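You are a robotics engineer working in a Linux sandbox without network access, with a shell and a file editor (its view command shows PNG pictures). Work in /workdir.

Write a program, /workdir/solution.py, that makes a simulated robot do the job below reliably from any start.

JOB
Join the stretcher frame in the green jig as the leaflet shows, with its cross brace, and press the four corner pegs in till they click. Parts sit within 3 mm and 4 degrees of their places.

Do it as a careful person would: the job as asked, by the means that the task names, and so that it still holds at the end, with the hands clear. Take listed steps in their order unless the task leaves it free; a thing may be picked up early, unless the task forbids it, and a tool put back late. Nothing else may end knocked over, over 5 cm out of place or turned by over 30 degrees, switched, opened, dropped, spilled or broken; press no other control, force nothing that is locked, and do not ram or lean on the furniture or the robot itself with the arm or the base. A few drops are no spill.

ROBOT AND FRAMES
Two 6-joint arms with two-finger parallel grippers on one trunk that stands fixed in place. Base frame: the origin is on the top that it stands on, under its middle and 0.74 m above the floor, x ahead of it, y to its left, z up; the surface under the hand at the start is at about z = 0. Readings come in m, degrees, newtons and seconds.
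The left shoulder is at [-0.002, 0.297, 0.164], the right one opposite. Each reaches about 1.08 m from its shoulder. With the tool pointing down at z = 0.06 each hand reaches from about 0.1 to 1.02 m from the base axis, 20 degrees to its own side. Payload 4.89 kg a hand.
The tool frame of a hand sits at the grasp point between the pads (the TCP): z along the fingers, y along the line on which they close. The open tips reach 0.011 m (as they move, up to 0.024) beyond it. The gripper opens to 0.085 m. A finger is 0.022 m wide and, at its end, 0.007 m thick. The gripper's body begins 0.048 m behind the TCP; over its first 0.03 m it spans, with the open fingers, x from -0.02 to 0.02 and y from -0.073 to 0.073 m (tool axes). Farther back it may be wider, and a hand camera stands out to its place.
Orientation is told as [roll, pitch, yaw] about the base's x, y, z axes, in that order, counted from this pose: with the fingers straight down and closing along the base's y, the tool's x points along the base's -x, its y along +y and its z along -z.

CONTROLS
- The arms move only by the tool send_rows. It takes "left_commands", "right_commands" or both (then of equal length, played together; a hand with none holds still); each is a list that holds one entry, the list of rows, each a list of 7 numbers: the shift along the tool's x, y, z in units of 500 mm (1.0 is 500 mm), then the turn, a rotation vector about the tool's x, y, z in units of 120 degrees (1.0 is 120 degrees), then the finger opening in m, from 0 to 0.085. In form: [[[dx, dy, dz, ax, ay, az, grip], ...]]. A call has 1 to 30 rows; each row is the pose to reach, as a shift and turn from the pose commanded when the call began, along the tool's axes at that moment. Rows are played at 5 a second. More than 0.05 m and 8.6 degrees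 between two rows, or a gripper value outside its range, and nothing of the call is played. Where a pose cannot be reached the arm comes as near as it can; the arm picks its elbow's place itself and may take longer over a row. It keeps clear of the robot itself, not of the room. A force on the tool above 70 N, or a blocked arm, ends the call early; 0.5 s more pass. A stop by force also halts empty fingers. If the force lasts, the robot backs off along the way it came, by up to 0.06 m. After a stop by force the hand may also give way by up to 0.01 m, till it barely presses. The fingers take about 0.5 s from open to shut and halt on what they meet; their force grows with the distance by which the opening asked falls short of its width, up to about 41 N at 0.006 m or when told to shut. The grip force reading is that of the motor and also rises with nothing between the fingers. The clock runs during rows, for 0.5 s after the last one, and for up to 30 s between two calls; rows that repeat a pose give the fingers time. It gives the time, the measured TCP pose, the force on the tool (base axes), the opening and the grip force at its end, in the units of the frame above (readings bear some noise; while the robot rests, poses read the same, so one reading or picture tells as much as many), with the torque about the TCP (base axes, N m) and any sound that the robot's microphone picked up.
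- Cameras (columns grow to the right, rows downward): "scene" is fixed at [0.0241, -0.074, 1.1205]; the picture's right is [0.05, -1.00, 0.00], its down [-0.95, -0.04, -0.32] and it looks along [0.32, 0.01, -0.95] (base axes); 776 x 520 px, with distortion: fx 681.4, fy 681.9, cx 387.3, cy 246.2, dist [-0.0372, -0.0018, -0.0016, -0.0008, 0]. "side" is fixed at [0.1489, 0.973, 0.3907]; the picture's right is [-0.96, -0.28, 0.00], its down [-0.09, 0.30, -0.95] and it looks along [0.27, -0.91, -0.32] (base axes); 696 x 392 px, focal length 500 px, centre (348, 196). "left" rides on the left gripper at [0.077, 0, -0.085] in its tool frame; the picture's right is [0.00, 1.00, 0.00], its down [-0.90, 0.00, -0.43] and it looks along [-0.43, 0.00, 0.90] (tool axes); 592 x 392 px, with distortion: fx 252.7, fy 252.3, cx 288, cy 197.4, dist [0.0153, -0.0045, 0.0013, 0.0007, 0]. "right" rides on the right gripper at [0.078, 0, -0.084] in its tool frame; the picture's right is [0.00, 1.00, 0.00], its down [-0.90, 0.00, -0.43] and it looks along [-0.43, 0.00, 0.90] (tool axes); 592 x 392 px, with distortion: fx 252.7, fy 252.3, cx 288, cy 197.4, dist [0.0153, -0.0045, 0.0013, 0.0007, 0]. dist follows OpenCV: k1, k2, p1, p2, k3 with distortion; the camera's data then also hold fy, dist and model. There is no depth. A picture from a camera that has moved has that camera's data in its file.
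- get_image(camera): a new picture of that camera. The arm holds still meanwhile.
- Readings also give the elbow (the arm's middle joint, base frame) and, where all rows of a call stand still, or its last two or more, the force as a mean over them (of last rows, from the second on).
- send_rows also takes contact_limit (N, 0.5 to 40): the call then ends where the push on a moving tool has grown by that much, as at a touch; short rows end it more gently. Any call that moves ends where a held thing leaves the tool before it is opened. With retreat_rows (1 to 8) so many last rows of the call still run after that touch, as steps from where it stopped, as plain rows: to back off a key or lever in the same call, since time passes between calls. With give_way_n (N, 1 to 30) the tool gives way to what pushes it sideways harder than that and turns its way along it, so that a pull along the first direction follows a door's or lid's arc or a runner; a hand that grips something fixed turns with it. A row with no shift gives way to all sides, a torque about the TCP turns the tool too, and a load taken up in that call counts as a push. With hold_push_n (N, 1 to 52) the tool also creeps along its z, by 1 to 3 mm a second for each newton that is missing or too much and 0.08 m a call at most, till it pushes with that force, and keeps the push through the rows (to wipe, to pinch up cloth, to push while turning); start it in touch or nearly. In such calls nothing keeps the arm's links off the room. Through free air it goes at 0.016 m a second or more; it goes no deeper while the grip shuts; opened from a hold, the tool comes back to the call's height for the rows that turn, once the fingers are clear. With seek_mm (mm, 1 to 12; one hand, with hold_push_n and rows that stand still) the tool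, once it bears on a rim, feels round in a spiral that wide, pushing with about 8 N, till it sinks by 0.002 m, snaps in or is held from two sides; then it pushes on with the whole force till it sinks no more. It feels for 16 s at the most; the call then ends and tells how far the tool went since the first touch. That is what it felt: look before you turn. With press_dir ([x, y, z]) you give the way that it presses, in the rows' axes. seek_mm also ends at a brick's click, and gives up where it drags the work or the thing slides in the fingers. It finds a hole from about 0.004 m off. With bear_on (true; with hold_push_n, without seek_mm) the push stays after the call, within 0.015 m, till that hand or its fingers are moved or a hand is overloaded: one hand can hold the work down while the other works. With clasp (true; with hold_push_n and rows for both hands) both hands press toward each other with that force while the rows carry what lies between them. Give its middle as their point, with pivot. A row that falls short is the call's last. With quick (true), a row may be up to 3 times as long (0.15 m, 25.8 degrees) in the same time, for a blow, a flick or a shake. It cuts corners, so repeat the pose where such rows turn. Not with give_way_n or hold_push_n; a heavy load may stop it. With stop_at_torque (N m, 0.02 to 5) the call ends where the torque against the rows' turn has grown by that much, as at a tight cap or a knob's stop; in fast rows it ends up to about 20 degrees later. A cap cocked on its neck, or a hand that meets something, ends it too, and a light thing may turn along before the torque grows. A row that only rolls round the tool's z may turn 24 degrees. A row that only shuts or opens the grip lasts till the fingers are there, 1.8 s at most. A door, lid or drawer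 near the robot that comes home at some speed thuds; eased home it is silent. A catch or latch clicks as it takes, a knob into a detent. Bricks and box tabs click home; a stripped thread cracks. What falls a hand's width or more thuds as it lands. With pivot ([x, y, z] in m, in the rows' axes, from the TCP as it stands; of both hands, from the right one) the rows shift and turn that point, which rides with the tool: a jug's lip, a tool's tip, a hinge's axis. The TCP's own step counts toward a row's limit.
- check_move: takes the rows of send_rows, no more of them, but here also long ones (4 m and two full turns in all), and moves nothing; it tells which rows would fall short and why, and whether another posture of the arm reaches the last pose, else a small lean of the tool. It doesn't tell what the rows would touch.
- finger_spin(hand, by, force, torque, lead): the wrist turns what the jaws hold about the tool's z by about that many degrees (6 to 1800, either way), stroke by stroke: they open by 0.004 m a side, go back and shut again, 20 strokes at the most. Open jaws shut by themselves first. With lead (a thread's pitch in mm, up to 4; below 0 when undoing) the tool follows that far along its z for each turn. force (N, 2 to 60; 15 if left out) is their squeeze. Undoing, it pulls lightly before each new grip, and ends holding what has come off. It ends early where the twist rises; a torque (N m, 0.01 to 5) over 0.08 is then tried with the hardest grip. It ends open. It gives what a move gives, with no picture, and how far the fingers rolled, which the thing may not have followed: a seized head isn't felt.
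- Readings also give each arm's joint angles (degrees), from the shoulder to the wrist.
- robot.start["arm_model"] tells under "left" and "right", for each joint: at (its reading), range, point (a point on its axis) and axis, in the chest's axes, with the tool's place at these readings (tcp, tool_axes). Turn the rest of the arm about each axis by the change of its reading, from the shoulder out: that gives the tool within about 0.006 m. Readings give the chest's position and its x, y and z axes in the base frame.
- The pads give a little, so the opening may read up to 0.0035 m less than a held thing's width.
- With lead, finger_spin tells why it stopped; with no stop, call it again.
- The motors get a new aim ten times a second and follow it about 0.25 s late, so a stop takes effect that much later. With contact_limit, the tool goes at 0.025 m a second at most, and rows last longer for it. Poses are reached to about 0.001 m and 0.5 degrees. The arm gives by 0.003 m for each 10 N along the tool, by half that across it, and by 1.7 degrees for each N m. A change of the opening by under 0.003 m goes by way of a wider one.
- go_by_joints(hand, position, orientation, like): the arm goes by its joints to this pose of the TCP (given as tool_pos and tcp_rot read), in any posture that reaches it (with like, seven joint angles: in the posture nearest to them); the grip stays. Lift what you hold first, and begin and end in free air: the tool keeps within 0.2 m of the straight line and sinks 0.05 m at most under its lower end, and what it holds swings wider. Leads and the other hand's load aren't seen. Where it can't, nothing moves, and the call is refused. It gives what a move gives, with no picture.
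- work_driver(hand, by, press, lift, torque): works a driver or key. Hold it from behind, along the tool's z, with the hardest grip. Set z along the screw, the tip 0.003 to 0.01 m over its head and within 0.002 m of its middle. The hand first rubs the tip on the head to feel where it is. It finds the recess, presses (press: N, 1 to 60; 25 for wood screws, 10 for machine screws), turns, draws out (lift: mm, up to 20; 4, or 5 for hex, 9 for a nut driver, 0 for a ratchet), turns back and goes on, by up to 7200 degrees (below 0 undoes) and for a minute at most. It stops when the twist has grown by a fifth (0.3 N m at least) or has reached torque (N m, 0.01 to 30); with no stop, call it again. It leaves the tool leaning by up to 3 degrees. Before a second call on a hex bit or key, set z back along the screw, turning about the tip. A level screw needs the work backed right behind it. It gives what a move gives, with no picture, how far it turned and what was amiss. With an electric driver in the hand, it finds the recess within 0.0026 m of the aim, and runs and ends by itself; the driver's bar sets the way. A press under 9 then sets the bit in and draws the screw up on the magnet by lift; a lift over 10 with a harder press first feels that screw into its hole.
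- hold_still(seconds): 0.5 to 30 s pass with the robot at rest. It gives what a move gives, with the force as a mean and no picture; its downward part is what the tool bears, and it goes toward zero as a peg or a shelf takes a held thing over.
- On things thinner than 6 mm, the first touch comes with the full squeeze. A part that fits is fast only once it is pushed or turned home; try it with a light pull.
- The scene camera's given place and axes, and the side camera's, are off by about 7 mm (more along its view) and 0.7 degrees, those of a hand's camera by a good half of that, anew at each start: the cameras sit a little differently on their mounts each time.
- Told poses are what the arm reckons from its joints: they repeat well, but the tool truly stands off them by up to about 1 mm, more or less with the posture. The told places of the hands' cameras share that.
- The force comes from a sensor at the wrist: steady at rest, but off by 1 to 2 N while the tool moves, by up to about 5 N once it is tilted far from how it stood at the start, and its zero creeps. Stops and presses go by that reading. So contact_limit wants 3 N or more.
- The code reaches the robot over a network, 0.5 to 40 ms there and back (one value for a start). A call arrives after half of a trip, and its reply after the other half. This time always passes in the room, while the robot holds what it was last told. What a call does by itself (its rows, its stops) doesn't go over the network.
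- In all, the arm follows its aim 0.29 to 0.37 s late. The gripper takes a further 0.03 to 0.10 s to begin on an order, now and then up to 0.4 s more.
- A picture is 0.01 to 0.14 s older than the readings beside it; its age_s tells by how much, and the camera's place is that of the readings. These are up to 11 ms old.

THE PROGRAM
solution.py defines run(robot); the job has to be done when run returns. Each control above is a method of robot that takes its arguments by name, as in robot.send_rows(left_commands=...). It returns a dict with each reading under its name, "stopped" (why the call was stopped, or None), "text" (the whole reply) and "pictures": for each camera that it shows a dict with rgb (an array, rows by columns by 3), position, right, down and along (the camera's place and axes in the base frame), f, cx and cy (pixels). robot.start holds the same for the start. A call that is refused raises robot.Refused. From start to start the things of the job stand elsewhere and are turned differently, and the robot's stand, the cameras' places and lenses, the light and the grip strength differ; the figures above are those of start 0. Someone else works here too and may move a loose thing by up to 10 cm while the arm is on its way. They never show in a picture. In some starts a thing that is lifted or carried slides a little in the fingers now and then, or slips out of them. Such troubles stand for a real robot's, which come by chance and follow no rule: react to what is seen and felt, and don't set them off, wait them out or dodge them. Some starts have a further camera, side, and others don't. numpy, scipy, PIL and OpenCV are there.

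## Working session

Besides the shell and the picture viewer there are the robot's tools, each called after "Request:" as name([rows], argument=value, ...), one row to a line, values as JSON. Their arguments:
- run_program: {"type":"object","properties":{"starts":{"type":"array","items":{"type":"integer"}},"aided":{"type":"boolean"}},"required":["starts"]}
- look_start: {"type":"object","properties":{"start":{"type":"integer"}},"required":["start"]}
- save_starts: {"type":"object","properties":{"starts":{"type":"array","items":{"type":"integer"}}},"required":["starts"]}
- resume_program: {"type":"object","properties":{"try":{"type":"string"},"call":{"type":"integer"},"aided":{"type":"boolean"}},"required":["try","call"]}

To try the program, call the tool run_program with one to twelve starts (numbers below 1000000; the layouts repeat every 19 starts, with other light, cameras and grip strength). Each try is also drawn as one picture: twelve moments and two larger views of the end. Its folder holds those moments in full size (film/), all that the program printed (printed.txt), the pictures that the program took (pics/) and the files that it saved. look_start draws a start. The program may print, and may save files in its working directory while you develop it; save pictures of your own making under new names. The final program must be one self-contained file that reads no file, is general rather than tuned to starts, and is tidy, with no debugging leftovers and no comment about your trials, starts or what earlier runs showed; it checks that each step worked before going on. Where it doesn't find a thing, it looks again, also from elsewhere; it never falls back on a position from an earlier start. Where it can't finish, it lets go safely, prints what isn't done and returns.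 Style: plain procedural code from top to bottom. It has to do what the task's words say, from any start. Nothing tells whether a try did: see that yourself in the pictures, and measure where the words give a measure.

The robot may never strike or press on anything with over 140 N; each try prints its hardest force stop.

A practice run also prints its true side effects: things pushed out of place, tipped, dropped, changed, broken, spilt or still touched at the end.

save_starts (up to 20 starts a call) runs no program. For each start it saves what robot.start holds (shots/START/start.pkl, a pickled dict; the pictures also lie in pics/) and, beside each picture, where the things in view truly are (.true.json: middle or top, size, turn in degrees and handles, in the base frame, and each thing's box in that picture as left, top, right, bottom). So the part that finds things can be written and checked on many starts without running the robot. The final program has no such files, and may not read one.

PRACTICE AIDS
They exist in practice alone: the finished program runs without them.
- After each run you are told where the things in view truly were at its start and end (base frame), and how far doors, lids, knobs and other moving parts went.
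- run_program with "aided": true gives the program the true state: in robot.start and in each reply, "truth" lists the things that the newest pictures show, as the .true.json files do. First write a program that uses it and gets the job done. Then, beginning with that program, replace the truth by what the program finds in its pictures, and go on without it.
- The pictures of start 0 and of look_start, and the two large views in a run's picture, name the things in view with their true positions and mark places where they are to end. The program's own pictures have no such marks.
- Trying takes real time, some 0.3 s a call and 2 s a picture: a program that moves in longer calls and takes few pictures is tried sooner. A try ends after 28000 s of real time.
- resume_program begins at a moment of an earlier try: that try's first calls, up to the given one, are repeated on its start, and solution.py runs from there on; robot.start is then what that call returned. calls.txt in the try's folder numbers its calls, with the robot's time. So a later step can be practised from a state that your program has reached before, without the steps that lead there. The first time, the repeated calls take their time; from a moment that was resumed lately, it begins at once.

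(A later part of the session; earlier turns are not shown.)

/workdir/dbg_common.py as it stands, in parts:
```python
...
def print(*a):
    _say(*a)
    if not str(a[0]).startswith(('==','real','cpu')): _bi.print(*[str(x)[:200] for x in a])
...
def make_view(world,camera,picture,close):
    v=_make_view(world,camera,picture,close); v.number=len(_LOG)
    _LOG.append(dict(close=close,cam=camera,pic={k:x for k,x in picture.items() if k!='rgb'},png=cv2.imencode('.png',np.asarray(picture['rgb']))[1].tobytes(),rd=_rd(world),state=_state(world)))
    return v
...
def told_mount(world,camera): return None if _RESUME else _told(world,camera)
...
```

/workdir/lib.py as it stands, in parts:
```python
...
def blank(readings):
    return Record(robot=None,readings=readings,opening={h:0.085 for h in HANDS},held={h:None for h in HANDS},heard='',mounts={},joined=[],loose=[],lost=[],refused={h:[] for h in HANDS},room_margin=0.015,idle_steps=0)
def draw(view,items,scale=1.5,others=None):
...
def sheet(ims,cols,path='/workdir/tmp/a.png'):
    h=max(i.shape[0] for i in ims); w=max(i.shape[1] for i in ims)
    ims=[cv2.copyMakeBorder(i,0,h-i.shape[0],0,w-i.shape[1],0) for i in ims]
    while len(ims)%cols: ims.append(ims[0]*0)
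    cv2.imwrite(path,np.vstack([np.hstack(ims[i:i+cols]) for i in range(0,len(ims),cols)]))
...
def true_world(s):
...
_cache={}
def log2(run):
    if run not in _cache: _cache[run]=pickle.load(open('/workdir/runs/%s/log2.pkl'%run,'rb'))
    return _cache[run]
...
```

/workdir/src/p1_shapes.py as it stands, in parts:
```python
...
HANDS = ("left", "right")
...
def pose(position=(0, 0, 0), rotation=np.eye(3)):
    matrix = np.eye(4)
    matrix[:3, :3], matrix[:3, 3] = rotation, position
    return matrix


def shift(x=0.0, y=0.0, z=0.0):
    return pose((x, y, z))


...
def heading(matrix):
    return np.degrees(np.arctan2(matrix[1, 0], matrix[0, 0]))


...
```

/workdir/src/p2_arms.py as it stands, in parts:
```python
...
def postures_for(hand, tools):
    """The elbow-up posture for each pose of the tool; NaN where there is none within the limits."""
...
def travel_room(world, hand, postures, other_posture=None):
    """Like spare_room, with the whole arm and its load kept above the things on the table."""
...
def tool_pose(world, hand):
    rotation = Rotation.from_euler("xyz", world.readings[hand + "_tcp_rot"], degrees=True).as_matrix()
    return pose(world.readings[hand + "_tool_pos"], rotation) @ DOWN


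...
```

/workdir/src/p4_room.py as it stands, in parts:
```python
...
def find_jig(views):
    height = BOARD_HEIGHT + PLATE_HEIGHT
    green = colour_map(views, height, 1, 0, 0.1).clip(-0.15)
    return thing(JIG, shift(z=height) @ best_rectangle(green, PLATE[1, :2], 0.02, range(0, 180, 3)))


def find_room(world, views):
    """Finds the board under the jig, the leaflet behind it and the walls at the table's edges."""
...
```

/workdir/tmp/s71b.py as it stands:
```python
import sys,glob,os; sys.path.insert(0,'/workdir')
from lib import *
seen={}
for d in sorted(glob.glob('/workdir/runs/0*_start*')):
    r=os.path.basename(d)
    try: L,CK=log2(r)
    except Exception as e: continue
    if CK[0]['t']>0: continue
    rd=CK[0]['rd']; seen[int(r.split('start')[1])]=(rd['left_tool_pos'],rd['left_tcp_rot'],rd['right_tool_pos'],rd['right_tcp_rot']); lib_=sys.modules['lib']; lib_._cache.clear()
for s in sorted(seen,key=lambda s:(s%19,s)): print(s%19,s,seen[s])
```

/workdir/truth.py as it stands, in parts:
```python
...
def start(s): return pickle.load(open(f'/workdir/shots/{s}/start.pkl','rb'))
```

View /workdir/runs/033_start71/pics/000_side.png

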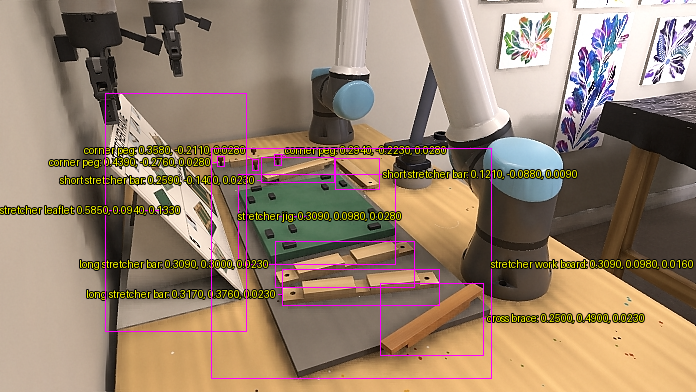

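```bash
cd /workdir; sed -i "s/if CK\[0\]\['t'\]>0/if not CK or CK[0]['t']>0/" tmp/s71b.py; python tmp/s71b.py; ls shots
```

```text
0 19 ([0.4744, 0.0171, 0.2728], [0.0, 0.0, 0.0], [0.4462, -0.4486, 0.3041], [0.0, 0.0, 0.0])
0 57 ([0.3866, -0.0423, 0.3529], [0.0, 0.0, 0.0], [0.3695, -0.4221, 0.3514], [0.0, 0.0, 0.0])
0 76 ([0.4708, -0.0618, 0.2827], [0.0, 0.0, 0.0], [0.3792, -0.4134, 0.3171], [0.0, 0.0, 0.0])
1 1 ([0.5578, 0.0588, 0.2644], [0.0, 0.0, 0.0], [0.4205, -0.3712, 0.3129], [0.0, 0.0, 0.0])
1 58 ([0.4988, 0.4849, 0.4371], [0.0, 0.0, 0.0], [0.4262, -0.364, 0.3032], [0.0, -0.1, 0.0])
2 2 ([0.4742, -0.0319, 0.2599], [-0.1, 0.0, 0.1], [0.4016, -0.4635, 0.3358], [0.0, 0.0, 0.0])
2 40 ([0.5593, 0.0417, 0.2639], [0.0, 0.0, 0.0], [0.4963, -0.4326, 0.2825], [0.0, 0.0, 0.0])
2 59 ([0.561, 0.0043, 0.3095], [0.0, 0.0, 0.0], [0.3621, -0.4286, 0.274], [0.0, 0.0, 0.0])
2 78 ([0.4745, 0.0055, 0.2898], [0.0, 0.0, -0.1], [0.4128, -0.4552, 0.3141], [0.0, 0.0, 0.0])
3 3 ([0.4491, 0.4797, 0.3387], [0.0, 0.0, 0.0], [0.4235, -0.3679, 0.3628], [0.0, 0.1, 0.0])
3 22 ([0.4739, -0.0292, 0.2667], [0.0, 0.0, -0.1], [0.3283, -0.3416, 0.3263], [0.1, 0.0, 0.3])
3 60 ([0.452, 0.4784, 0.3573], [-0.1, 0.1, 0.0], [0.4034, -0.3896, 0.3562], [0.0, 0.0, 0.0])
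3 79 ([0.4562, 0.4766, 0.3445], [0.0, 0.0, -0.1], [0.4179, -0.3746, 0.2827], [0.1, -0.2, 0.0])
4 4 ([0.5466, 0.1261, 0.264], [0.0, 0.0, 0.0], [0.4613, -0.3197, 0.3658], [0.0, -0.1, 0.0])
4 61 ([0.5564, 0.0713, 0.3049], [0.0, 0.0, 0.0], [0.4548, -0.3286, 0.3072], [0.0, 0.0, 0.0])
5 5 ([0.4667, -0.0867, 0.3583], [0.0, 0.0, 0.0], [0.3749, -0.4176, 0.2859], [0.0, 0.0, 0.0])
5 24 ([0.4661, -0.09, 0.3078], [0.1, 0.1, -0.1], [0.3165, -0.4637, 0.2732], [-0.2, 0.0, 0.0])
5 43 ([0.4566, 0.4232, 0.3052], [-0.1, 0.1, -0.1], [0.3491, -0.4388, 0.2874], [0.0, 0.1, 0.0])
5 62 ([0.3833, -0.0621, 0.3284], [0.0, 0.0, 0.0], [0.3655, -0.4258, 0.3058], [0.0, 0.1, -0.1])
5 81 ([0.3811, -0.0756, 0.352], [0.0, 0.0, -0.1], [0.3248, -0.4586, 0.2682], [-0.1, -0.2, 0.0])
6 6 ([0.4666, 0.0867, 0.3557], [0.0, 0.0, -0.1], [0.5936, -0.3326, 0.2608], [0.0, 0.0, -0.1])
6 25 ([0.5849, 0.1441, 0.2891], [0.0, 0.0, 0.0], [0.4815, -0.2879, 0.2716], [0.0, 0.0, 0.0])
6 63 ([0.4679, 0.0797, 0.3419], [0.0, 0.0, 0.0], [0.4474, -0.3387, 0.2732], [0.0, 0.0, -0.1])
7 7 ([0.5537, 0.0889, 0.3102], [0.0, 0.0, 0.0], [0.5253, -0.3632, 0.2867], [0.0, 0.0, 0.0])
7 64 ([0.5609, 0.0209, 0.3296], [0.0, 0.0, 0.0], [0.4657, -0.3126, 0.3103], [0.0, 0.0, 0.0])
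8 8 ([0.3845, -0.0528, 0.353], [0.0, 0.0, 0.0], [0.3638, -0.427, 0.257], [0.0, 0.0, 0.0])
8 65 ([0.3846, -0.054, 0.3244], [0.0, 0.0, 0.0], [0.3202, -0.4614, 0.2823], [-0.2, -0.1, 0.0])
9 9 ([0.5593, 0.0472, 0.3135], [0.0, 0.0, 0.1], [0.3354, -0.3361, 0.3072], [0.0, 0.0, 0.0])
9 47 ([0.6153, 0.0675, 0.2981], [0.0, 0.0, 0.0], [0.4402, -0.3479, 0.3064], [0.0, -0.1, 0.0])
9 66 ([0.5589, 0.0538, 0.3557], [0.0, 0.0, 0.0], [0.412, -0.3809, 0.3626], [0.1, -0.2, -0.1])
10 10 ([0.5504, 0.1084, 0.3111], [0.0, 0.0, 0.0], [0.5129, -0.2824, 0.2711], [0.0, 0.1, 0.0])
10 67 ([0.5592, 0.052, 0.3467], [0.0, 0.1, 0.1], [0.5128, -0.2822, 0.2712], [-0.1, 0.1, 0.0])
11 11 ([0.5576, 0.0634, 0.2752], [0.0, 0.0, 0.0], [0.3382, -0.333, 0.3249], [0.0, 0.1, -0.1])
11 30 ([0.4745, -0.0053, 0.2668], [0.0, 0.0, 0.0], [0.3224, -0.3488, 0.3237], [0.0, 0.0, 0.1])
11 68 ([0.4395, 0.4926, 0.3312], [0.0, 0.0, 0.0], [0.336, -0.3351, 0.3496], [0.0, 0.0, 0.0])
12 12 ([0.4672, -0.0829, 0.3645], [0.0, 0.0, 0.0], [0.4819, -0.5555, 0.3194], [0.0, -0.1, -0.1])
12 31 ([0.4734, -0.0314, 0.2668], [0.0, 0.0, 0.0], [0.3779, -0.5769, 0.2824], [-0.1, -0.1, 0.0])
12 50 ([0.4743, -0.025, 0.2739], [-0.1, 0.0, 0.0], [0.3036, -0.4723, 0.3184], [-0.1, 0.0, 0.0])
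12 69 ([0.5608, -0.0123, 0.3129], [0.0, 0.0, -0.1], [0.4121, -0.5082, 0.3638], [-0.1, 0.0, 0.0])
12 88 ([0.56, -0.0316, 0.3159], [0.0, 0.0, 0.0], [0.4725, -0.5089, 0.3628], [-0.1, -0.1, 0.0])
13 13 ([0.5612, 0.0098, 0.3103], [0.0, 0.0, 0.0], [0.3168, -0.3536, 0.2996], [0.0, -0.1, 0.0])
13 32 ([0.3836, -0.0553, 0.3425], [0.0, 0.0, 0.0], [0.3016, -0.3666, 0.2765], [0.0, -0.1, 0.0])
13 70 ([0.386, -0.0483, 0.3321], [0.0, 0.1, 0.0], [0.2823, -0.3815, 0.3466], [0.0, 0.0, 0.0])
14 14 ([0.5577, 0.0612, 0.2751], [-0.1, 0.1, 0.0], [0.5133, -0.2816, 0.2754], [0.0, 0.0, 0.0])
14 33 ([0.474, 0.0262, 0.2884], [0.0, 0.0, 0.0], [0.513, -0.2821, 0.2719], [0.0, 0.0, 0.0])
14 71 ([0.6408, 0.09, 0.2786], [0.0, 0.0, 0.0], [0.5127, -0.2819, 0.2776], [0.0, 0.0, 0.1])
15 15 ([0.5608, 0.0193, 0.2599], [0.0, 0.0, 0.0], [0.4083, -0.3849, 0.3506], [0.0, 0.0, 0.0])
15 34 ([0.4381, 0.4968, 0.3177], [0.0, 0.0, 0.0], [0.3246, -0.3476, 0.2805], [-0.1, 0.1, 0.1])
15 72 ([0.4749, -0.0061, 0.2982], [0.0, 0.0, 0.0], [0.4491, -0.3363, 0.3067], [0.0, -0.1, 0.0])
16 16 ([0.5617, -0.0013, 0.3244], [0.0, 0.0, -0.1], [0.3312, -0.3395, 0.3141], [0.0, 0.0, 0.0])
16 54 ([0.5598, 0.0426, 0.3477], [0.0, 0.0, 0.0], [0.3362, -0.3347, 0.332], [0.0, 0.0, 0.0])
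16 73 ([0.3876, -0.0086, 0.3624], [0.0, 0.0, -0.1], [0.4212, -0.3701, 0.2749], [0.1, -0.3, -0.1])
17 17 ([0.6421, 0.0822, 0.2572], [0.1, 0.1, 0.1], [0.4301, -0.3606, 0.3481], [0.0, -0.1, 0.0])
17 74 ([0.5598, 0.0413, 0.3594], [0.0, 0.0, 0.0], [0.3224, -0.3486, 0.3477], [0.0, -0.1, 0.0])
18 18 ([0.4751, -0.0038, 0.2716], [0.0, -0.1, 0.0], [0.407, -0.3864, 0.3484], [0.0, 0.0, 0.0])
18 56 ([0.5552, 0.0768, 0.2752], [0.0, 0.0, 0.0], [0.415, -0.3775, 0.3154], [0.0, -0.2, -0.1])
18 75 ([0.4742, 0.0199, 0.2823], [0.0, -0.2, 0.0], [0.4385, -0.3509, 0.3119], [0.0, 0.0, -0.1])
0
1
10
11
12
13
14
15
16
17
18
2
3
4
5
6
7
8
9
```

Request:
save_starts(starts=[100,101,102,103,104,105,106,107,108,109,110,111,112,113,114,115,116,117,118,71])

```text
shots/100: start.pkl, pics/000_scene.true.json, pics/000_right.true.json, pics/000_left.true.json, pics/000_side.true.json
shots/101: start.pkl, pics/000_scene.true.json, pics/000_right.true.json, pics/000_left.true.json, pics/000_side.true.json
shots/102: start.pkl, pics/000_scene.true.json, pics/000_right.true.json, pics/000_left.true.json, pics/000_side.true.json
shots/103: start.pkl, pics/000_scene.true.json, pics/000_right.true.json, pics/000_left.true.json, pics/000_side.true.json
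shots/104: start.pkl, pics/000_scene.true.json, pics/000_right.true.json, pics/000_left.true.json, pics/000_side.true.json
shots/105: start.pkl, pics/000_scene.true.json, pics/000_right.true.json, pics/000_left.true.json, pics/000_side.true.json
shots/106: start.pkl, pics/000_scene.true.json, pics/000_right.true.json, pics/000_left.true.json, pics/000_side.true.json
shots/107: start.pkl, pics/000_scene.true.json, pics/000_right.true.json, pics/000_left.true.json, pics/000_side.true.json
shots/108: start.pkl, pics/000_scene.true.json, pics/000_right.true.json, pics/000_left.true.json, pics/000_side.true.json
shots/109: start.pkl, pics/000_scene.true.json, pics/000_right.true.json, pics/000_left.true.json, pics/000_side.true.json
shots/110: start.pkl, pics/000_scene.true.json, pics/000_right.true.json, pics/000_left.true.json, pics/000_side.true.json
shots/111: start.pkl, pics/000_scene.true.json, pics/000_right.true.json, pics/000_left.true.json, pics/000_side.true.json
shots/112: start.pkl, pics/000_scene.true.json, pics/000_right.true.json, pics/000_left.true.json, pics/000_side.true.json
shots/113: start.pkl, pics/000_scene.true.json, pics/000_right.true.json, pics/000_left.true.json, pics/000_side.true.json
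shots/114: start.pkl, pics/000_scene.true.json, pics/000_right.true.json, pics/000_left.true.json, pics/000_side.true.json
shots/115: start.pkl, pics/000_scene.true.json, pics/000_right.true.json, pics/000_left.true.json, pics/000_side.true.json
shots/116: start.pkl, pics/000_scene.true.json, pics/000_right.true.json, pics/000_left.true.json, pics/000_side.true.json
shots/117: start.pkl, pics/000_scene.true.json, pics/000_right.true.json, pics/000_left.true.json, pics/000_side.true.json
shots/118: start.pkl, pics/000_scene.true.json, pics/000_right.true.json, pics/000_left.true.json, pics/000_side.true.json
shots/71: start.pkl, pics/000_scene.true.json, pics/000_right.true.json, pics/000_left.true.json, pics/000_side.true.json
```

Request:
save_starts(starts=[119,120,121,122,123,124,125,126,127,128,129,130,131,132,133,134,135,136,137,138])

```text
shots/119: start.pkl, pics/000_scene.true.json, pics/000_right.true.json, pics/000_left.true.json, pics/000_side.true.json
shots/120: start.pkl, pics/000_scene.true.json, pics/000_right.true.json, pics/000_left.true.json, pics/000_side.true.json
shots/121: start.pkl, pics/000_scene.true.json, pics/000_right.true.json, pics/000_left.true.json, pics/000_side.true.json
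shots/122: start.pkl, pics/000_scene.true.json, pics/000_right.true.json, pics/000_left.true.json, pics/000_side.true.json
shots/123: start.pkl, pics/000_scene.true.json, pics/000_right.true.json, pics/000_left.true.json, pics/000_side.true.json
shots/124: start.pkl, pics/000_scene.true.json, pics/000_right.true.json, pics/000_left.true.json, pics/000_side.true.json
shots/125: start.pkl, pics/000_scene.true.json, pics/000_right.true.json, pics/000_left.true.json, pics/000_side.true.json
shots/126: start.pkl, pics/000_scene.true.json, pics/000_right.true.json, pics/000_left.true.json, pics/000_side.true.json
shots/127: start.pkl, pics/000_scene.true.json, pics/000_right.true.json, pics/000_left.true.json, pics/000_side.true.json
shots/128: start.pkl, pics/000_scene.true.json, pics/000_right.true.json, pics/000_left.true.json, pics/000_side.true.json
shots/129: start.pkl, pics/000_scene.true.json, pics/000_right.true.json, pics/000_left.true.json, pics/000_side.true.json
shots/130: start.pkl, pics/000_scene.true.json, pics/000_right.true.json, pics/000_left.true.json, pics/000_side.true.json
shots/131: start.pkl, pics/000_scene.true.json, pics/000_right.true.json, pics/000_left.true.json, pics/000_side.true.json
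shots/132: start.pkl, pics/000_scene.true.json, pics/000_right.true.json, pics/000_left.true.json, pics/000_side.true.json
shots/133: start.pkl, pics/000_scene.true.json, pics/000_right.true.json, pics/000_left.true.json, pics/000_side.true.json
shots/134: start.pkl, pics/000_scene.true.json, pics/000_right.true.json, pics/000_left.true.json, pics/000_side.true.json
shots/135: start.pkl, pics/000_scene.true.json, pics/000_right.true.json, pics/000_left.true.json, pics/000_side.true.json
shots/136: start.pkl, pics/000_scene.true.json, pics/000_right.true.json, pics/000_left.true.json, pics/000_side.true.json
shots/137: start.pkl, pics/000_scene.true.json, pics/000_right.true.json, pics/000_left.true.json, pics/000_side.true.json
shots/138: start.pkl, pics/000_scene.true.json, pics/000_right.true.json, pics/000_left.true.json, pics/000_side.true.json
```

Request:
save_starts(starts=[139,140,141,142,143,144,145,146,147,148,149,150,151,152,153,154,155,156,157,158])

```text
shots/139: start.pkl, pics/000_scene.true.json, pics/000_right.true.json, pics/000_left.true.json, pics/000_side.true.json
shots/140: start.pkl, pics/000_scene.true.json, pics/000_right.true.json, pics/000_left.true.json, pics/000_side.true.json
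shots/141: start.pkl, pics/000_scene.true.json, pics/000_right.true.json, pics/000_left.true.json, pics/000_side.true.json
shots/142: start.pkl, pics/000_scene.true.json, pics/000_right.true.json, pics/000_left.true.json, pics/000_side.true.json
shots/143: start.pkl, pics/000_scene.true.json, pics/000_right.true.json, pics/000_left.true.json, pics/000_side.true.json
shots/144: start.pkl, pics/000_scene.true.json, pics/000_right.true.json, pics/000_left.true.json, pics/000_side.true.json
shots/145: start.pkl, pics/000_scene.true.json, pics/000_right.true.json, pics/000_left.true.json, pics/000_side.true.json
shots/146: start.pkl, pics/000_scene.true.json, pics/000_right.true.json, pics/000_left.true.json, pics/000_side.true.json
shots/147: start.pkl, pics/000_scene.true.json, pics/000_right.true.json, pics/000_left.true.json, pics/000_side.true.json
shots/148: start.pkl, pics/000_scene.true.json, pics/000_right.true.json, pics/000_left.true.json, pics/000_side.true.json
shots/149: start.pkl, pics/000_scene.true.json, pics/000_right.true.json, pics/000_left.true.json, pics/000_side.true.json
shots/150: start.pkl, pics/000_scene.true.json, pics/000_right.true.json, pics/000_left.true.json, pics/000_side.true.json
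shots/151: start.pkl, pics/000_scene.true.json, pics/000_right.true.json, pics/000_left.true.json, pics/000_side.true.json
shots/152: start.pkl, pics/000_scene.true.json, pics/000_right.true.json, pics/000_left.true.json, pics/000_side.true.json
shots/153: start.pkl, pics/000_scene.true.json, pics/000_right.true.json, pics/000_left.true.json, pics/000_side.true.json
shots/154: start.pkl, pics/000_scene.true.json, pics/000_right.true.json, pics/000_left.true.json, pics/000_side.true.json
shots/155: start.pkl, pics/000_scene.true.json, pics/000_right.true.json, pics/000_left.true.json, pics/000_side.true.json
shots/156: start.pkl, pics/000_scene.true.json, pics/000_right.true.json, pics/000_left.true.json, pics/000_side.true.json
shots/157: start.pkl, pics/000_scene.true.json, pics/000_right.true.json, pics/000_left.true.json, pics/000_side.true.json
shots/158: start.pkl, pics/000_scene.true.json, pics/000_right.true.json, pics/000_left.true.json, pics/000_side.true.json
```

```bash
cd /workdir; cat truth.py; cat t_room.py
```

```text
import json,glob,numpy as np,pickle
def truth(s):
    T={}
    for f in glob.glob(f'/workdir/shots/{s}/pics/*.true.json'):
        for t in json.load(open(f))['things']: T[(t['name'],tuple(t['centre']))]=t
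    return list(T.values())
def start(s): return pickle.load(open(f'/workdir/shots/{s}/start.pkl','rb'))
from lib import *
from truth import *
import time
ims=[]
for s in range(19):
    st=start(s); w=blank(st); t0=time.time()
    views={c:make_view(w,c,p) for c,p in st['pictures'].items()}
    V=[views['scene']]
    w.jig=find_jig(V); q=refit(V,w.jig,[],ON_ITS_FACE); find_room(w,V)
    T=truth(s); g=lambda n:([t for t in T if t['name']==n] or [dict(centre=[np.nan]*3,yaw=0)])[0]
    b=np.array(g('stretcher work board')['centre']); l=np.array(g('stretcher leaflet')['centre']); j=g('stretcher jig')
    print(s,'jig',((w.jig.pose[:2,3]-j['centre'][:2])*1000).round(),round((heading(w.jig.pose)-j['yaw']+90)%180-90,1),np.round(q,2),'board',((w.board.pose[:2,3]-b[:2])*1000).round(),round(heading(w.board.pose),1),np.round(agreement(V,w.board,[w.jig]),2),
      'leaf',((w.leaflet.pose[:2,3]-l[:2]+(0.0965,0))*1000).round(),'walls',round(w.right_wall-w.board.pose[1,3],3),round(w.far_wall-w.board.pose[0,3],3),round(time.time()-t0,1))
    if s in (0,1,8,15): ims.append(draw(V[0],[w.jig,w.board,w.leaflet],1.2))
sheet(ims,2)
```

```bash
cd /workdir; cat > t_first.py <<'E'
from lib import *
import lib,os
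lib.robot_agrees=lambda *a:True
S=sorted(int(s) for s in os.listdir('shots'))
for s in S:
    st=TR.start(s); w=blank(st); w.robot=Record(start=st); w.room_margin=0.035
    w.mounts={c:told_mount(w,c) for c in (*HANDS,'scene')}
    V=[make_view(w,'scene',st['pictures']['scene'],False)]
    w.jig=find_jig(V); find_room(w,V)
    T=true_world(s%19); T.readings=st; T.room_margin=0
    out=[]
    for h in HANDS:
        t=tool_pose(w,h); ups=np.array([shift(z=max(z-t[2,3],0))@t for z in (0,0.36,0.40)])
        P=postures_for(h,ups)
        out.append('%s %s est %s true %s'%(h[0],t[:3,3].round(2),(travel_room(w,h,P)*1000).round(),(travel_room(T,h,P)*1000).round()))
    e=lambda a,b:((a-b)*1000).round()
    print(s,s%19,*out,'jig',e(w.jig.pose[:2,3],T.jig.pose[:2,3]),'leaf',e(w.leaflet.pose[:3,3],T.leaflet.pose[:3,3]),'walls',e(np.array([w.right_wall,w.far_wall]),np.array([T.right_wall,T.far_wall])))
E
python t_first.py | sed 's/\. / /g; s/  */ /g'
```

```text
0 0 l [0.56 0.02 0.31] est [44 44 44.] true [44 44 44.] r [ 0.37 -0.43 0.35] est [-6 -6 -6.] true [33 33 33.] jig [-4 -8.] leaf [ 5 -4 -20.] walls [ 4 -4.]
1 1 l [0.56 0.06 0.26] est [17 44 44.] true [44 44 44.] r [ 0.42 -0.37 0.31] est [-19 -19 -19.] true [5 5 5.] jig [ 1 -13.] leaf [ 1 -15 -4.] walls [-11 11.]
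2 2 l [ 0.47 -0.03 0.26] est [44 44 44.] true [44 44 44.] r [ 0.4 -0.46 0.34] est [-5 -5 -5.] true [4 4 4.] jig [ 6 -28.] leaf [ 9 -27 -3.] walls [-26 16.]
3 3 l [0.45 0.48 0.34] est [44 44 44.] true [44 44 44.] r [ 0.42 -0.37 0.36] est [-47 -47 -47.] true [7 7 7.] jig [-4 17.] leaf [-5 16 6.] walls [19 6.]
4 4 l [0.55 0.13 0.26] est [25 44 44.] true [44 44 44.] r [ 0.46 -0.32 0.37] est [-12 -12 -12.] true [37 37 37.] jig [6 7.] leaf [7 5 1.] walls [14 6.]
5 5 l [ 0.47 -0.09 0.36] est [44 44 44.] true [44 44 44.] r [ 0.37 -0.42 0.29] est [-14 -14 -14.] true [35 35 35.] jig [7 8.] leaf [ 9 12 6.] walls [14 16.]
6 6 l [0.47 0.09 0.36] est [44 44 44.] true [44 44 44.] r [ 0.59 -0.33 0.26] est [-14 -14 -14.] true [25 25 25.] jig [10 5.] leaf [ 8 2 12.] walls [ 4 16.]
7 7 l [0.55 0.09 0.31] est [37 44 44.] true [44 44 44.] r [ 0.53 -0.36 0.29] est [-30 -30 -30.] true [4 4 4.] jig [-3 1.] leaf [-2 -1 -1.] walls [-1 -4.]
8 8 l [ 0.38 -0.05 0.35] est [44 44 44.] true [44 44 44.] r [ 0.36 -0.43 0.26] est [-6 -6 -6.] true [33 33 33.] jig [-11 -4.] leaf [-10 -4 -5.] walls [ 4 -14.]
9 9 l [0.56 0.05 0.31] est [44 44 44.] true [44 44 44.] r [ 0.34 -0.34 0.31] est [-6 -6 -6.] true [33 33 33.] jig [ 1 -3.] leaf [ 2 -4 -2.] walls [4 1.]
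10 10 l [0.55 0.11 0.31] est [44 44 44.] true [44 44 44.] r [ 0.51 -0.28 0.27] est [16 16 16.] true [44 44 44.] jig [-4 2.] leaf [ 0 5 -3.] walls [14 1.]
11 11 l [0.56 0.06 0.28] est [44 44 44.] true [44 44 44.] r [ 0.34 -0.33 0.32] est [-5 -5 -5.] true [34 34 34.] jig [11 2.] leaf [15 1 5.] walls [ 4 26.]
12 12 l [ 0.47 -0.08 0.36] est [44 44 44.] true [44 44 44.] r [ 0.48 -0.56 0.32] est [-22 -22 -22.] true [27 27 27.] jig [10 13.] leaf [11 12 7.] walls [14 21.]
13 13 l [0.56 0.01 0.31] est [35 44 44.] true [44 44 44.] r [ 0.32 -0.35 0.3 ] est [-27 -27 -27.] true [27 27 27.] jig [ 6 12.] leaf [ 6 15 0.] walls [19 11.]
14 14 l [0.56 0.06 0.28] est [31 44 44.] true [44 44 44.] r [ 0.51 -0.28 0.28] est [21 21 21.] true [44 44 44.] jig [11 12.] leaf [14 14 3.] walls [ 9 21.]
15 15 l [0.56 0.02 0.26] est [-2 29 29.] true [41 44 44.] r [ 0.41 -0.38 0.35] est [-36 -36 -36.] true [-2 -2 -2.] jig [-9 -5.] leaf [-9 -9 -3.] walls [ -1 -14.]
16 16 l [ 0.56 -0 0.32] est [44 44 44.] true [44 44 44.] r [ 0.33 -0.34 0.31] est [18 18 18.] true [32 32 32.] jig [ 5 -17.] leaf [ 3 -16 3.] walls [-21 11.]
17 17 l [0.64 0.08 0.26] est [-27 17 17.] true [12 44 44.] r [ 0.43 -0.36 0.35] est [-33 -33 -33.] true [11 11 11.] jig [-4 7.] leaf [-4 8 0.] walls [9 6.]
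18 18 l [ 0.48 -0 0.27] est [44 44 44.] true [44 44 44.] r [ 0.41 -0.39 0.35] est [-47 -47 -47.] true [-3 -3 -3.] jig [-8 6.] leaf [-5 5 -6.] walls [ 9 -9.]
71 14 l [0.64 0.09 0.28] est [-40 -16 -16.] true [-7 -2 -2.] r [ 0.51 -0.28 0.28] est [36 36 36.] true [44 44 44.] jig [ 16 -13.] leaf [16 -4 10.] walls [-6 21.]
100 5 l [ 0.47 -0.04 0.26] est [44 44 44.] true [44 44 44.] r [ 0.34 -0.45 0.29] est [1 3 3.] true [32 32 32.] jig [ 7 -7.] leaf [10 -9 -2.] walls [-6 6.]
101 6 l [0.55 0.13 0.33] est [44 44 44.] true [44 44 44.] r [ 0.44 -0.35 0.35] est [-7 -7 -7.] true [17 17 17.] jig [ 10 -15.] leaf [ 15 -14 -5.] walls [-11 16.]
102 7 l [0.55 0.09 0.26] est [11 41 41.] true [44 44 44.] r [ 0.43 -0.37 0.33] est [-26 -26 -26.] true [8 8 8.] jig [-8 -9.] leaf [-7 -8 -7.] walls [-1 -9.]
103 8 l [ 0.39 -0.03 0.36] est [44 44 44.] true [44 44 44.] r [ 0.38 -0.41 0.28] est [-6 -6 -6.] true [38 38 38.] jig [4 6.] leaf [ 3 6 -2.] walls [9 6.]
104 9 l [0.45 0.5 0.27] est [44 44 44.] true [44 44 44.] r [ 0.44 -0.34 0.28] est [-17 -17 -17.] true [22 22 22.] jig [-9 2.] leaf [-7 3 8.] walls [4 1.]
105 10 l [0.47 0.08 0.35] est [44 44 44.] true [44 44 44.] r [ 0.51 -0.28 0.27] est [16 16 16.] true [44 44 44.] jig [-4 2.] leaf [ 1 6 -15.] walls [14 -4.]
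106 11 l [0.56 0.08 0.32] est [44 44 44.] true [44 44 44.] r [ 0.34 -0.33 0.34] est [-9 -9 -9.] true [35 35 35.] jig [-4 2.] leaf [-3 5 1.] walls [ 9 -4.]
107 12 l [ 0.38 -0.07 0.3 ] est [44 44 44.] true [44 44 44.] r [ 0.42 -0.47 0.28] est [44 44 44.] true [44 44 44.] jig [10 3.] leaf [ 9 3 13.] walls [ 4 26.]
108 13 l [0.46 0.44 0.33] est [44 44 44.] true [44 44 44.] r [ 0.31 -0.36 0.32] est [-3 -3 -3.] true [26 26 26.] jig [ 1 -3.] leaf [ 1 -6 11.] walls [-6 6.]
109 14 l [0.47 0.03 0.29] est [44 44 44.] true [44 44 44.] r [ 0.51 -0.28 0.27] est [21 21 21.] true [44 44 44.] jig [-14 7.] leaf [-13 9 3.] walls [ 9 -9.]
110 15 l [0.56 0.04 0.26] est [-3 35 35.] true [41 44 44.] r [ 0.41 -0.38 0.36] est [-38 -38 -38.] true [1 1 1.] jig [-14 0.] leaf [-16 -1 -1.] walls [ 4 -9.]
111 16 l [0.56 0.04 0.27] est [24 44 44.] true [44 44 44.] r [ 0.41 -0.39 0.31] est [-36 -36 -36.] true [-2 -2 -2.] jig [5 3.] leaf [8 2 4.] walls [-1 11.]
112 17 l [0.56 0.07 0.33] est [44 44 44.] true [44 44 44.] r [ 0.33 -0.34 0.28] est [-13 -13 -13.] true [31 31 31.] jig [-4 2.] leaf [ 1 1 -4.] walls [9 1.]
113 18 l [0.56 0.01 0.33] est [31 40 40.] true [44 44 44.] r [ 0.33 -0.34 0.33] est [-1 -1 -1.] true [33 33 33.] jig [-8 -4.] leaf [-7 -4 5.] walls [-1 -4.]
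114 0 l [ 0.47 -0.01 0.29] est [44 44 44.] true [44 44 44.] r [ 0.34 -0.44 0.28] est [3 3 3.] true [32 32 32.] jig [-24 -8.] leaf [-22 -8 -9.] walls [ -6 -24.]
115 1 l [0.56 0.05 0.31] est [34 36 36.] true [44 44 44.] r [ 0.43 -0.36 0.3 ] est [-29 -29 -29.] true [10 10 10.] jig [-14 -3.] leaf [-12 4 -11.] walls [ 4 -9.]
116 2 l [ 0.56 -0.04 0.31] est [44 44 44.] true [44 44 44.] r [ 0.38 -0.42 0.33] est [-23 -23 -23.] true [36 36 36.] jig [-4 22.] leaf [-3 19 9.] walls [24 1.]
117 3 l [0.45 0.48 0.28] est [44 44 44.] true [44 44 44.] r [ 0.31 -0.36 0.26] est [-17 -17 -17.] true [27 27 27.] jig [-9 -3.] leaf [-4 -4 -8.] walls [ 9 -9.]
118 4 l [0.55 0.12 0.3 ] est [34 44 44.] true [44 44 44.] r [ 0.41 -0.39 0.34] est [-47 -47 -47.] true [-3 -3 -3.] jig [-9 -3.] leaf [ -8 -92 -5.] walls [9 1.]
119 5 l [ 0.47 -0 0.29] est [44 44 44.] true [44 44 44.] r [ 0.32 -0.46 0.32] est [-13 -6 3.] true [22 29 34.] jig [ -3 -27.] leaf [ -2 -26 -6.] walls [-26 1.]
120 6 l [0.55 0.1 0.33] est [41 44 44.] true [44 44 44.] r [ 0.56 -0.3 0.31] est [29 29 29.] true [44 44 44.] jig [-10 -15.] leaf [ -8 -16 1.] walls [-16 -4.]
121 7 l [0.55 0.12 0.33] est [42 44 44.] true [44 44 44.] r [ 0.43 -0.36 0.27] est [-38 -38 -38.] true [11 11 11.] jig [-8 11.] leaf [-6 10 3.] walls [14 1.]
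122 8 l [ 0.56 -0.04 0.32] est [44 44 44.] true [44 44 44.] r [ 0.36 -0.43 0.35] est [4 4 4.] true [33 33 33.] jig [-6 -4.] leaf [-7 -7 6.] walls [-6 -4.]
123 9 l [0.47 0.09 0.35] est [44 44 44.] true [44 44 44.] r [ 0.33 -0.34 0.28] est [-13 -13 -13.] true [31 31 31.] jig [1 7.] leaf [4 8 3.] walls [ 9 16.]
124 10 l [0.56 0.05 0.32] est [41 41 41.] true [44 44 44.] r [ 0.51 -0.28 0.27] est [26 26 26.] true [44 44 44.] jig [-4 2.] leaf [-1 4 -4.] walls [ 4 -4.]
125 11 l [0.56 0.06 0.34] est [44 44 44.] true [44 44 44.] r [ 0.41 -0.38 0.29] est [-28 -28 -28.] true [1 1 1.] jig [-9 -8.] leaf [ -9 -12 -4.] walls [-6 -9.]
126 12 l [ 0.56 -0.01 0.34] est [44 44 44.] true [44 44 44.] r [ 0.4 -0.58 0.28] est [-33 -33 -33.] true [31 31 31.] jig [-15 18.] leaf [-17 17 3.] walls [ 29 -14.]
127 13 l [0.46 0.43 0.33] est [44 44 44.] true [44 44 44.] r [ 0.34 -0.34 0.29] est [-10 -10 -10.] true [34 34 34.] jig [-9 2.] leaf [-12 6 9.] walls [ 9 -4.]
128 14 l [0.47 0.02 0.29] est [44 44 44.] true [44 44 44.] r [ 0.51 -0.28 0.27] est [26 26 26.] true [44 44 44.] jig [ 6 -3.] leaf [10 2 -5.] walls [ 4 16.]
129 15 l [0.57 0.55 0.26] est [36 36 36.] true [44 44 44.] r [ 0.34 -0.34 0.31] est [19 19 19.] true [33 33 33.] jig [ 1 -20.] leaf [ 7 -19 -4.] walls [-21 1.]
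130 16 l [0.62 0 0.26] est [-22 -1 -1.] true [ 1 23 23.] r [ 0.31 -0.36 0.3 ] est [-23 -23 -23.] true [26 26 26.] jig [10 3.] leaf [13 2 -2.] walls [14 11.]
131 17 l [0.58 0.54 0.26] est [44 44 44.] true [44 44 44.] r [ 0.44 -0.35 0.3 ] est [-21 -21 -21.] true [18 18 18.] jig [-14 -3.] leaf [-13 -1 -3.] walls [ 4 -9.]
132 18 l [0.44 0.49 0.33] est [44 44 44.] true [44 44 44.] r [ 0.45 -0.34 0.32] est [-18 -18 -18.] true [26 26 26.] jig [-3 1.] leaf [ 1 1 -10.] walls [ 9 -4.]
133 0 l [0.56 0.02 0.35] est [44 44 44.] true [44 44 44.] r [ 0.4 -0.44 0.28] est [-8 -8 -8.] true [16 16 16.] jig [-4 -8.] leaf [-5 -9 4.] walls [-11 -4.]
134 1 l [0.56 0.04 0.34] est [44 44 44.] true [44 44 44.] r [ 0.32 -0.35 0.28] est [-36 -36 -36.] true [28 28 28.] jig [ 1 27.] leaf [ 5 23 -5.] walls [29 16.]
135 2 l [ 0.56 -0.03 0.32] est [44 44 44.] true [44 44 44.] r [ 0.38 -0.41 0.28] est [-8 -8 -8.] true [36 36 36.] jig [-4 12.] leaf [-5 9 8.] walls [9 1.]
136 3 l [ 0.47 -0.01 0.26] est [44 44 44.] true [44 44 44.] r [ 0.32 -0.35 0.3 ] est [-42 -42 -42.] true [27 27 27.] jig [ 1 22.] leaf [ 2 -28 -5.] walls [34 6.]
137 4 l [0.56 0.07 0.26] est [ 8 44 44.] true [43 44 44.] r [ 0.47 -0.31 0.36] est [4 4 4.] true [43 43 43.] jig [1 2.] leaf [3 1 2.] walls [4 6.]
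138 5 l [ 0.56 -0.03 0.32] est [44 44 44.] true [44 44 44.] r [ 0.39 -0.4 0.27] est [15 15 15.] true [39 39 39.] jig [12 -2.] leaf [24 -4 -4.] walls [-11 31.]
139 6 l [0.54 0.16 0.34] est [44 44 44.] true [44 44 44.] r [ 0.57 -0.37 0.35] est [-50 -50 -50.] true [-6 -6 -6.] jig [-5 -5.] leaf [ 4 -3 -15.] walls [ 9 -9.]
140 7 l [0.55 0.12 0.29] est [42 44 44.] true [44 44 44.] r [ 0.41 -0.38 0.36] est [-44 -44 -44.] true [0 0 0.] jig [12 -4.] leaf [11 -5 -2.] walls [ 9 11.]
141 8 l [ 0.39 -0.05 0.35] est [44 44 44.] true [44 44 44.] r [ 0.35 -0.44 0.32] est [-27 -27 -27.] true [32 32 32.] jig [14 16.] leaf [ 9 28 -5.] walls [24 16.]
142 9 l [0.43 0.51 0.34] est [44 44 44.] true [44 44 44.] r [ 0.43 -0.37 0.3 ] est [-31 -31 -31.] true [8 8 8.] jig [-4 2.] leaf [-2 -1 8.] walls [4 6.]
143 10 l [0.55 0.13 0.32] est [44 44 44.] true [44 44 44.] r [ 0.51 -0.28 0.27] est [44 44 44.] true [44 44 44.] jig [ 6 -18.] leaf [ 4 -17 9.] walls [-21 6.]
144 11 l [0.56 0.07 0.31] est [44 44 44.] true [44 44 44.] r [ 0.33 -0.34 0.3 ] est [2 2 2.] true [31 31 31.] jig [-4 -8.] leaf [ 0 -5 -7.] walls [-6 6.]
145 12 l [ 0.38 -0.06 0.3 ] est [44 44 44.] true [44 44 44.] r [ 0.38 -0.42 0.32] est [44 44 44.] true [44 44 44.] jig [5 3.] leaf [17 4 -4.] walls [ 9 16.]
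146 13 l [0.47 0.01 0.27] est [44 44 44.] true [44 44 44.] r [ 0.32 -0.35 0.36] est [-35 -35 -35.] true [29 29 29.] jig [-4 12.] leaf [ 0 14 -8.] walls [29 -9.]
147 14 l [0.56 0.08 0.34] est [44 44 44.] true [44 44 44.] r [ 0.51 -0.28 0.27] est [16 16 16.] true [44 44 44.] jig [11 7.] leaf [13 11 -4.] walls [14 21.]
148 15 l [0.56 0.04 0.33] est [40 40 40.] true [44 44 44.] r [ 0.45 -0.34 0.3 ] est [-24 -24 -24.] true [25 25 25.] jig [-4 10.] leaf [74 -0 -4.] walls [14 -4.]
149 16 l [ 0.39 -0.01 0.35] est [44 44 44.] true [44 44 44.] r [ 0.29 -0.37 0.28] est [-29 -29 -29.] true [25 25 25.] jig [20 3.] leaf [23 3 -6.] walls [19 21.]
150 17 l [0.61 0.08 0.27] est [12 40 40.] true [44 44 44.] r [ 0.44 -0.35 0.34] est [-36 -36 -36.] true [18 18 18.] jig [-4 7.] leaf [-3 8 -6.] walls [19 -4.]
151 18 l [0.62 0.07 0.28] est [-33 -3 -3.] true [ 2 21 21.] r [ 0.45 -0.34 0.36] est [-18 -18 -18.] true [26 26 26.] jig [ 7 11.] leaf [6 9 7.] walls [ 9 11.]
152 0 l [0.56 0.01 0.33] est [44 44 44.] true [44 44 44.] r [ 0.33 -0.46 0.3 ] est [-11 -11 -11.] true [30 33 33.] jig [1 2.] leaf [ 6 7 -11.] walls [ 9 11.]
153 1 l [0.39 0.01 0.36] est [44 44 44.] true [44 44 44.] r [ 0.32 -0.35 0.3 ] est [-6 -6 -6.] true [28 28 28.] jig [-9 -3.] leaf [-0 -2 -2.] walls [-1 6.]
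154 2 l [0.61 0.01 0.28] est [ 9 23 23.] true [44 44 44.] r [ 0.45 -0.45 0.31] est [-54 -54 -54.] true [-0 -0 -0.] jig [-24 12.] leaf [-20 15 -4.] walls [ 19 -19.]
155 3 l [0.45 0.48 0.27] est [44 44 44.] true [44 44 44.] r [ 0.42 -0.37 0.32] est [-42 -42 -42.] true [7 7 7.] jig [-9 2.] leaf [-6 2 -4.] walls [14 -9.]
156 4 l [0.55 0.12 0.3 ] est [25 44 44.] true [44 44 44.] r [ 0.48 -0.35 0.35] est [-3 -3 -3.] true [16 16 16.] jig [-14 -18.] leaf [-15 -10 -4.] walls [-16 1.]
157 5 l [ 0.38 -0.08 0.36] est [44 44 44.] true [44 44 44.] r [ 0.37 -0.42 0.3 ] est [-9 -9 -9.] true [35 35 35.] jig [ 32 -22.] leaf [125 -9 -6.] walls [9 1.]
158 6 l [0.54 0.14 0.28] est [28 44 44.] true [44 44 44.] r [ 0.55 -0.37 0.31] est [-44 -44 -44.] true [-0 -0 -0.] jig [ 5 10.] leaf [7 9 9.] walls [ 9 16.]
```

```bash
cd /workdir; cat > tmp/s71c.py <<'E'
import sys,glob,os; sys.path.insert(0,'/workdir')
from lib import *
import lib
rows=[]
for d in sorted(glob.glob('/workdir/runs/0*_start*')):
    r=os.path.basename(d)
    if int(r[:3])<15: continue
    try: L,CK=log2(r)
    except Exception as e: continue
    lib._cache.clear()
    if not CK or CK[0]['t']>0: continue
    s=int(r.split('start')[1]); T=true_world(s%19); st=CK[-1]['state']
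    e=lambda a,b:((a-b)*1000).round()
    rows.append((r,e(st['leaflet']['pose'][:3,3],T.leaflet.pose[:3,3]),round(heading(st['leaflet']['pose']),1),e(st['board']['pose'][:2,3],T.board.pose[:2,3]),e(np.array([st['right_wall'],st['far_wall']]),np.array([T.right_wall,T.far_wall]))))
A=np.array([[*x[1],x[2],*x[3],*x[4]] for x in rows]); print(len(A)); print(A.min(0)); print(np.median(A,0)); print(A.max(0))
for x,a in zip(rows,A):
    if np.abs(a[:3]).max()>12 or np.abs(a[6:]).max()>15: print(x)
ims=[]
for s in (118,148,157,136):
    st=TR.start(s); w=blank(st); w.robot=Record(start=st); w.mounts={c:told_mount(w,c) for c in (*HANDS,'scene')}
    V=[make_view(w,'scene',st['pictures']['scene'],False)]
    w.jig=find_jig(V); find_room(w,V); ims.append(draw(V[0],[w.jig,w.board,w.leaflet],1.1))
sheet(ims,2)
print([ (s,((true_world(s).leaflet.pose-true_world(s).board.pose)[:2,3]*1000).round()) for s in range(19)])
E
python tmp/s71c.py
```

```text
58
[-21.   -3.   -3.   -1.6  -2.   -1.   -1.    1. ]
[0.  0.  1.  0.1 0.  0.  4.  6. ]
[ 1.   3.   3.   1.2  1.  -0.   9.  11. ]
('032_start71', array([-21.,  -1.,   2.]), np.float64(1.0), array([-2., -1.]), array([9., 1.]))
[(0, array([176.,   3.])), (1, array([176.,  11.])), (2, array([176.,  14.])), (3, array([178.,  35.])), (4, array([171.,   0.])), (5, array([176., -19.])), (6, array([171.,   0.])), (7, array([ 175., -102.])), (8, array([172.,   2.])), (9, array([172.,   0.])), (10, array([174.,   4.])), (11, array([172.,   6.])), (12, array([172.,   0.])), (13, array([171.,   0.])), (14, array([179.,  -4.])), (15, array([171.,   0.])), (16, array([180.,  18.])), (17, array([172.,   0.])), (18, array([171.,   0.]))]
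```

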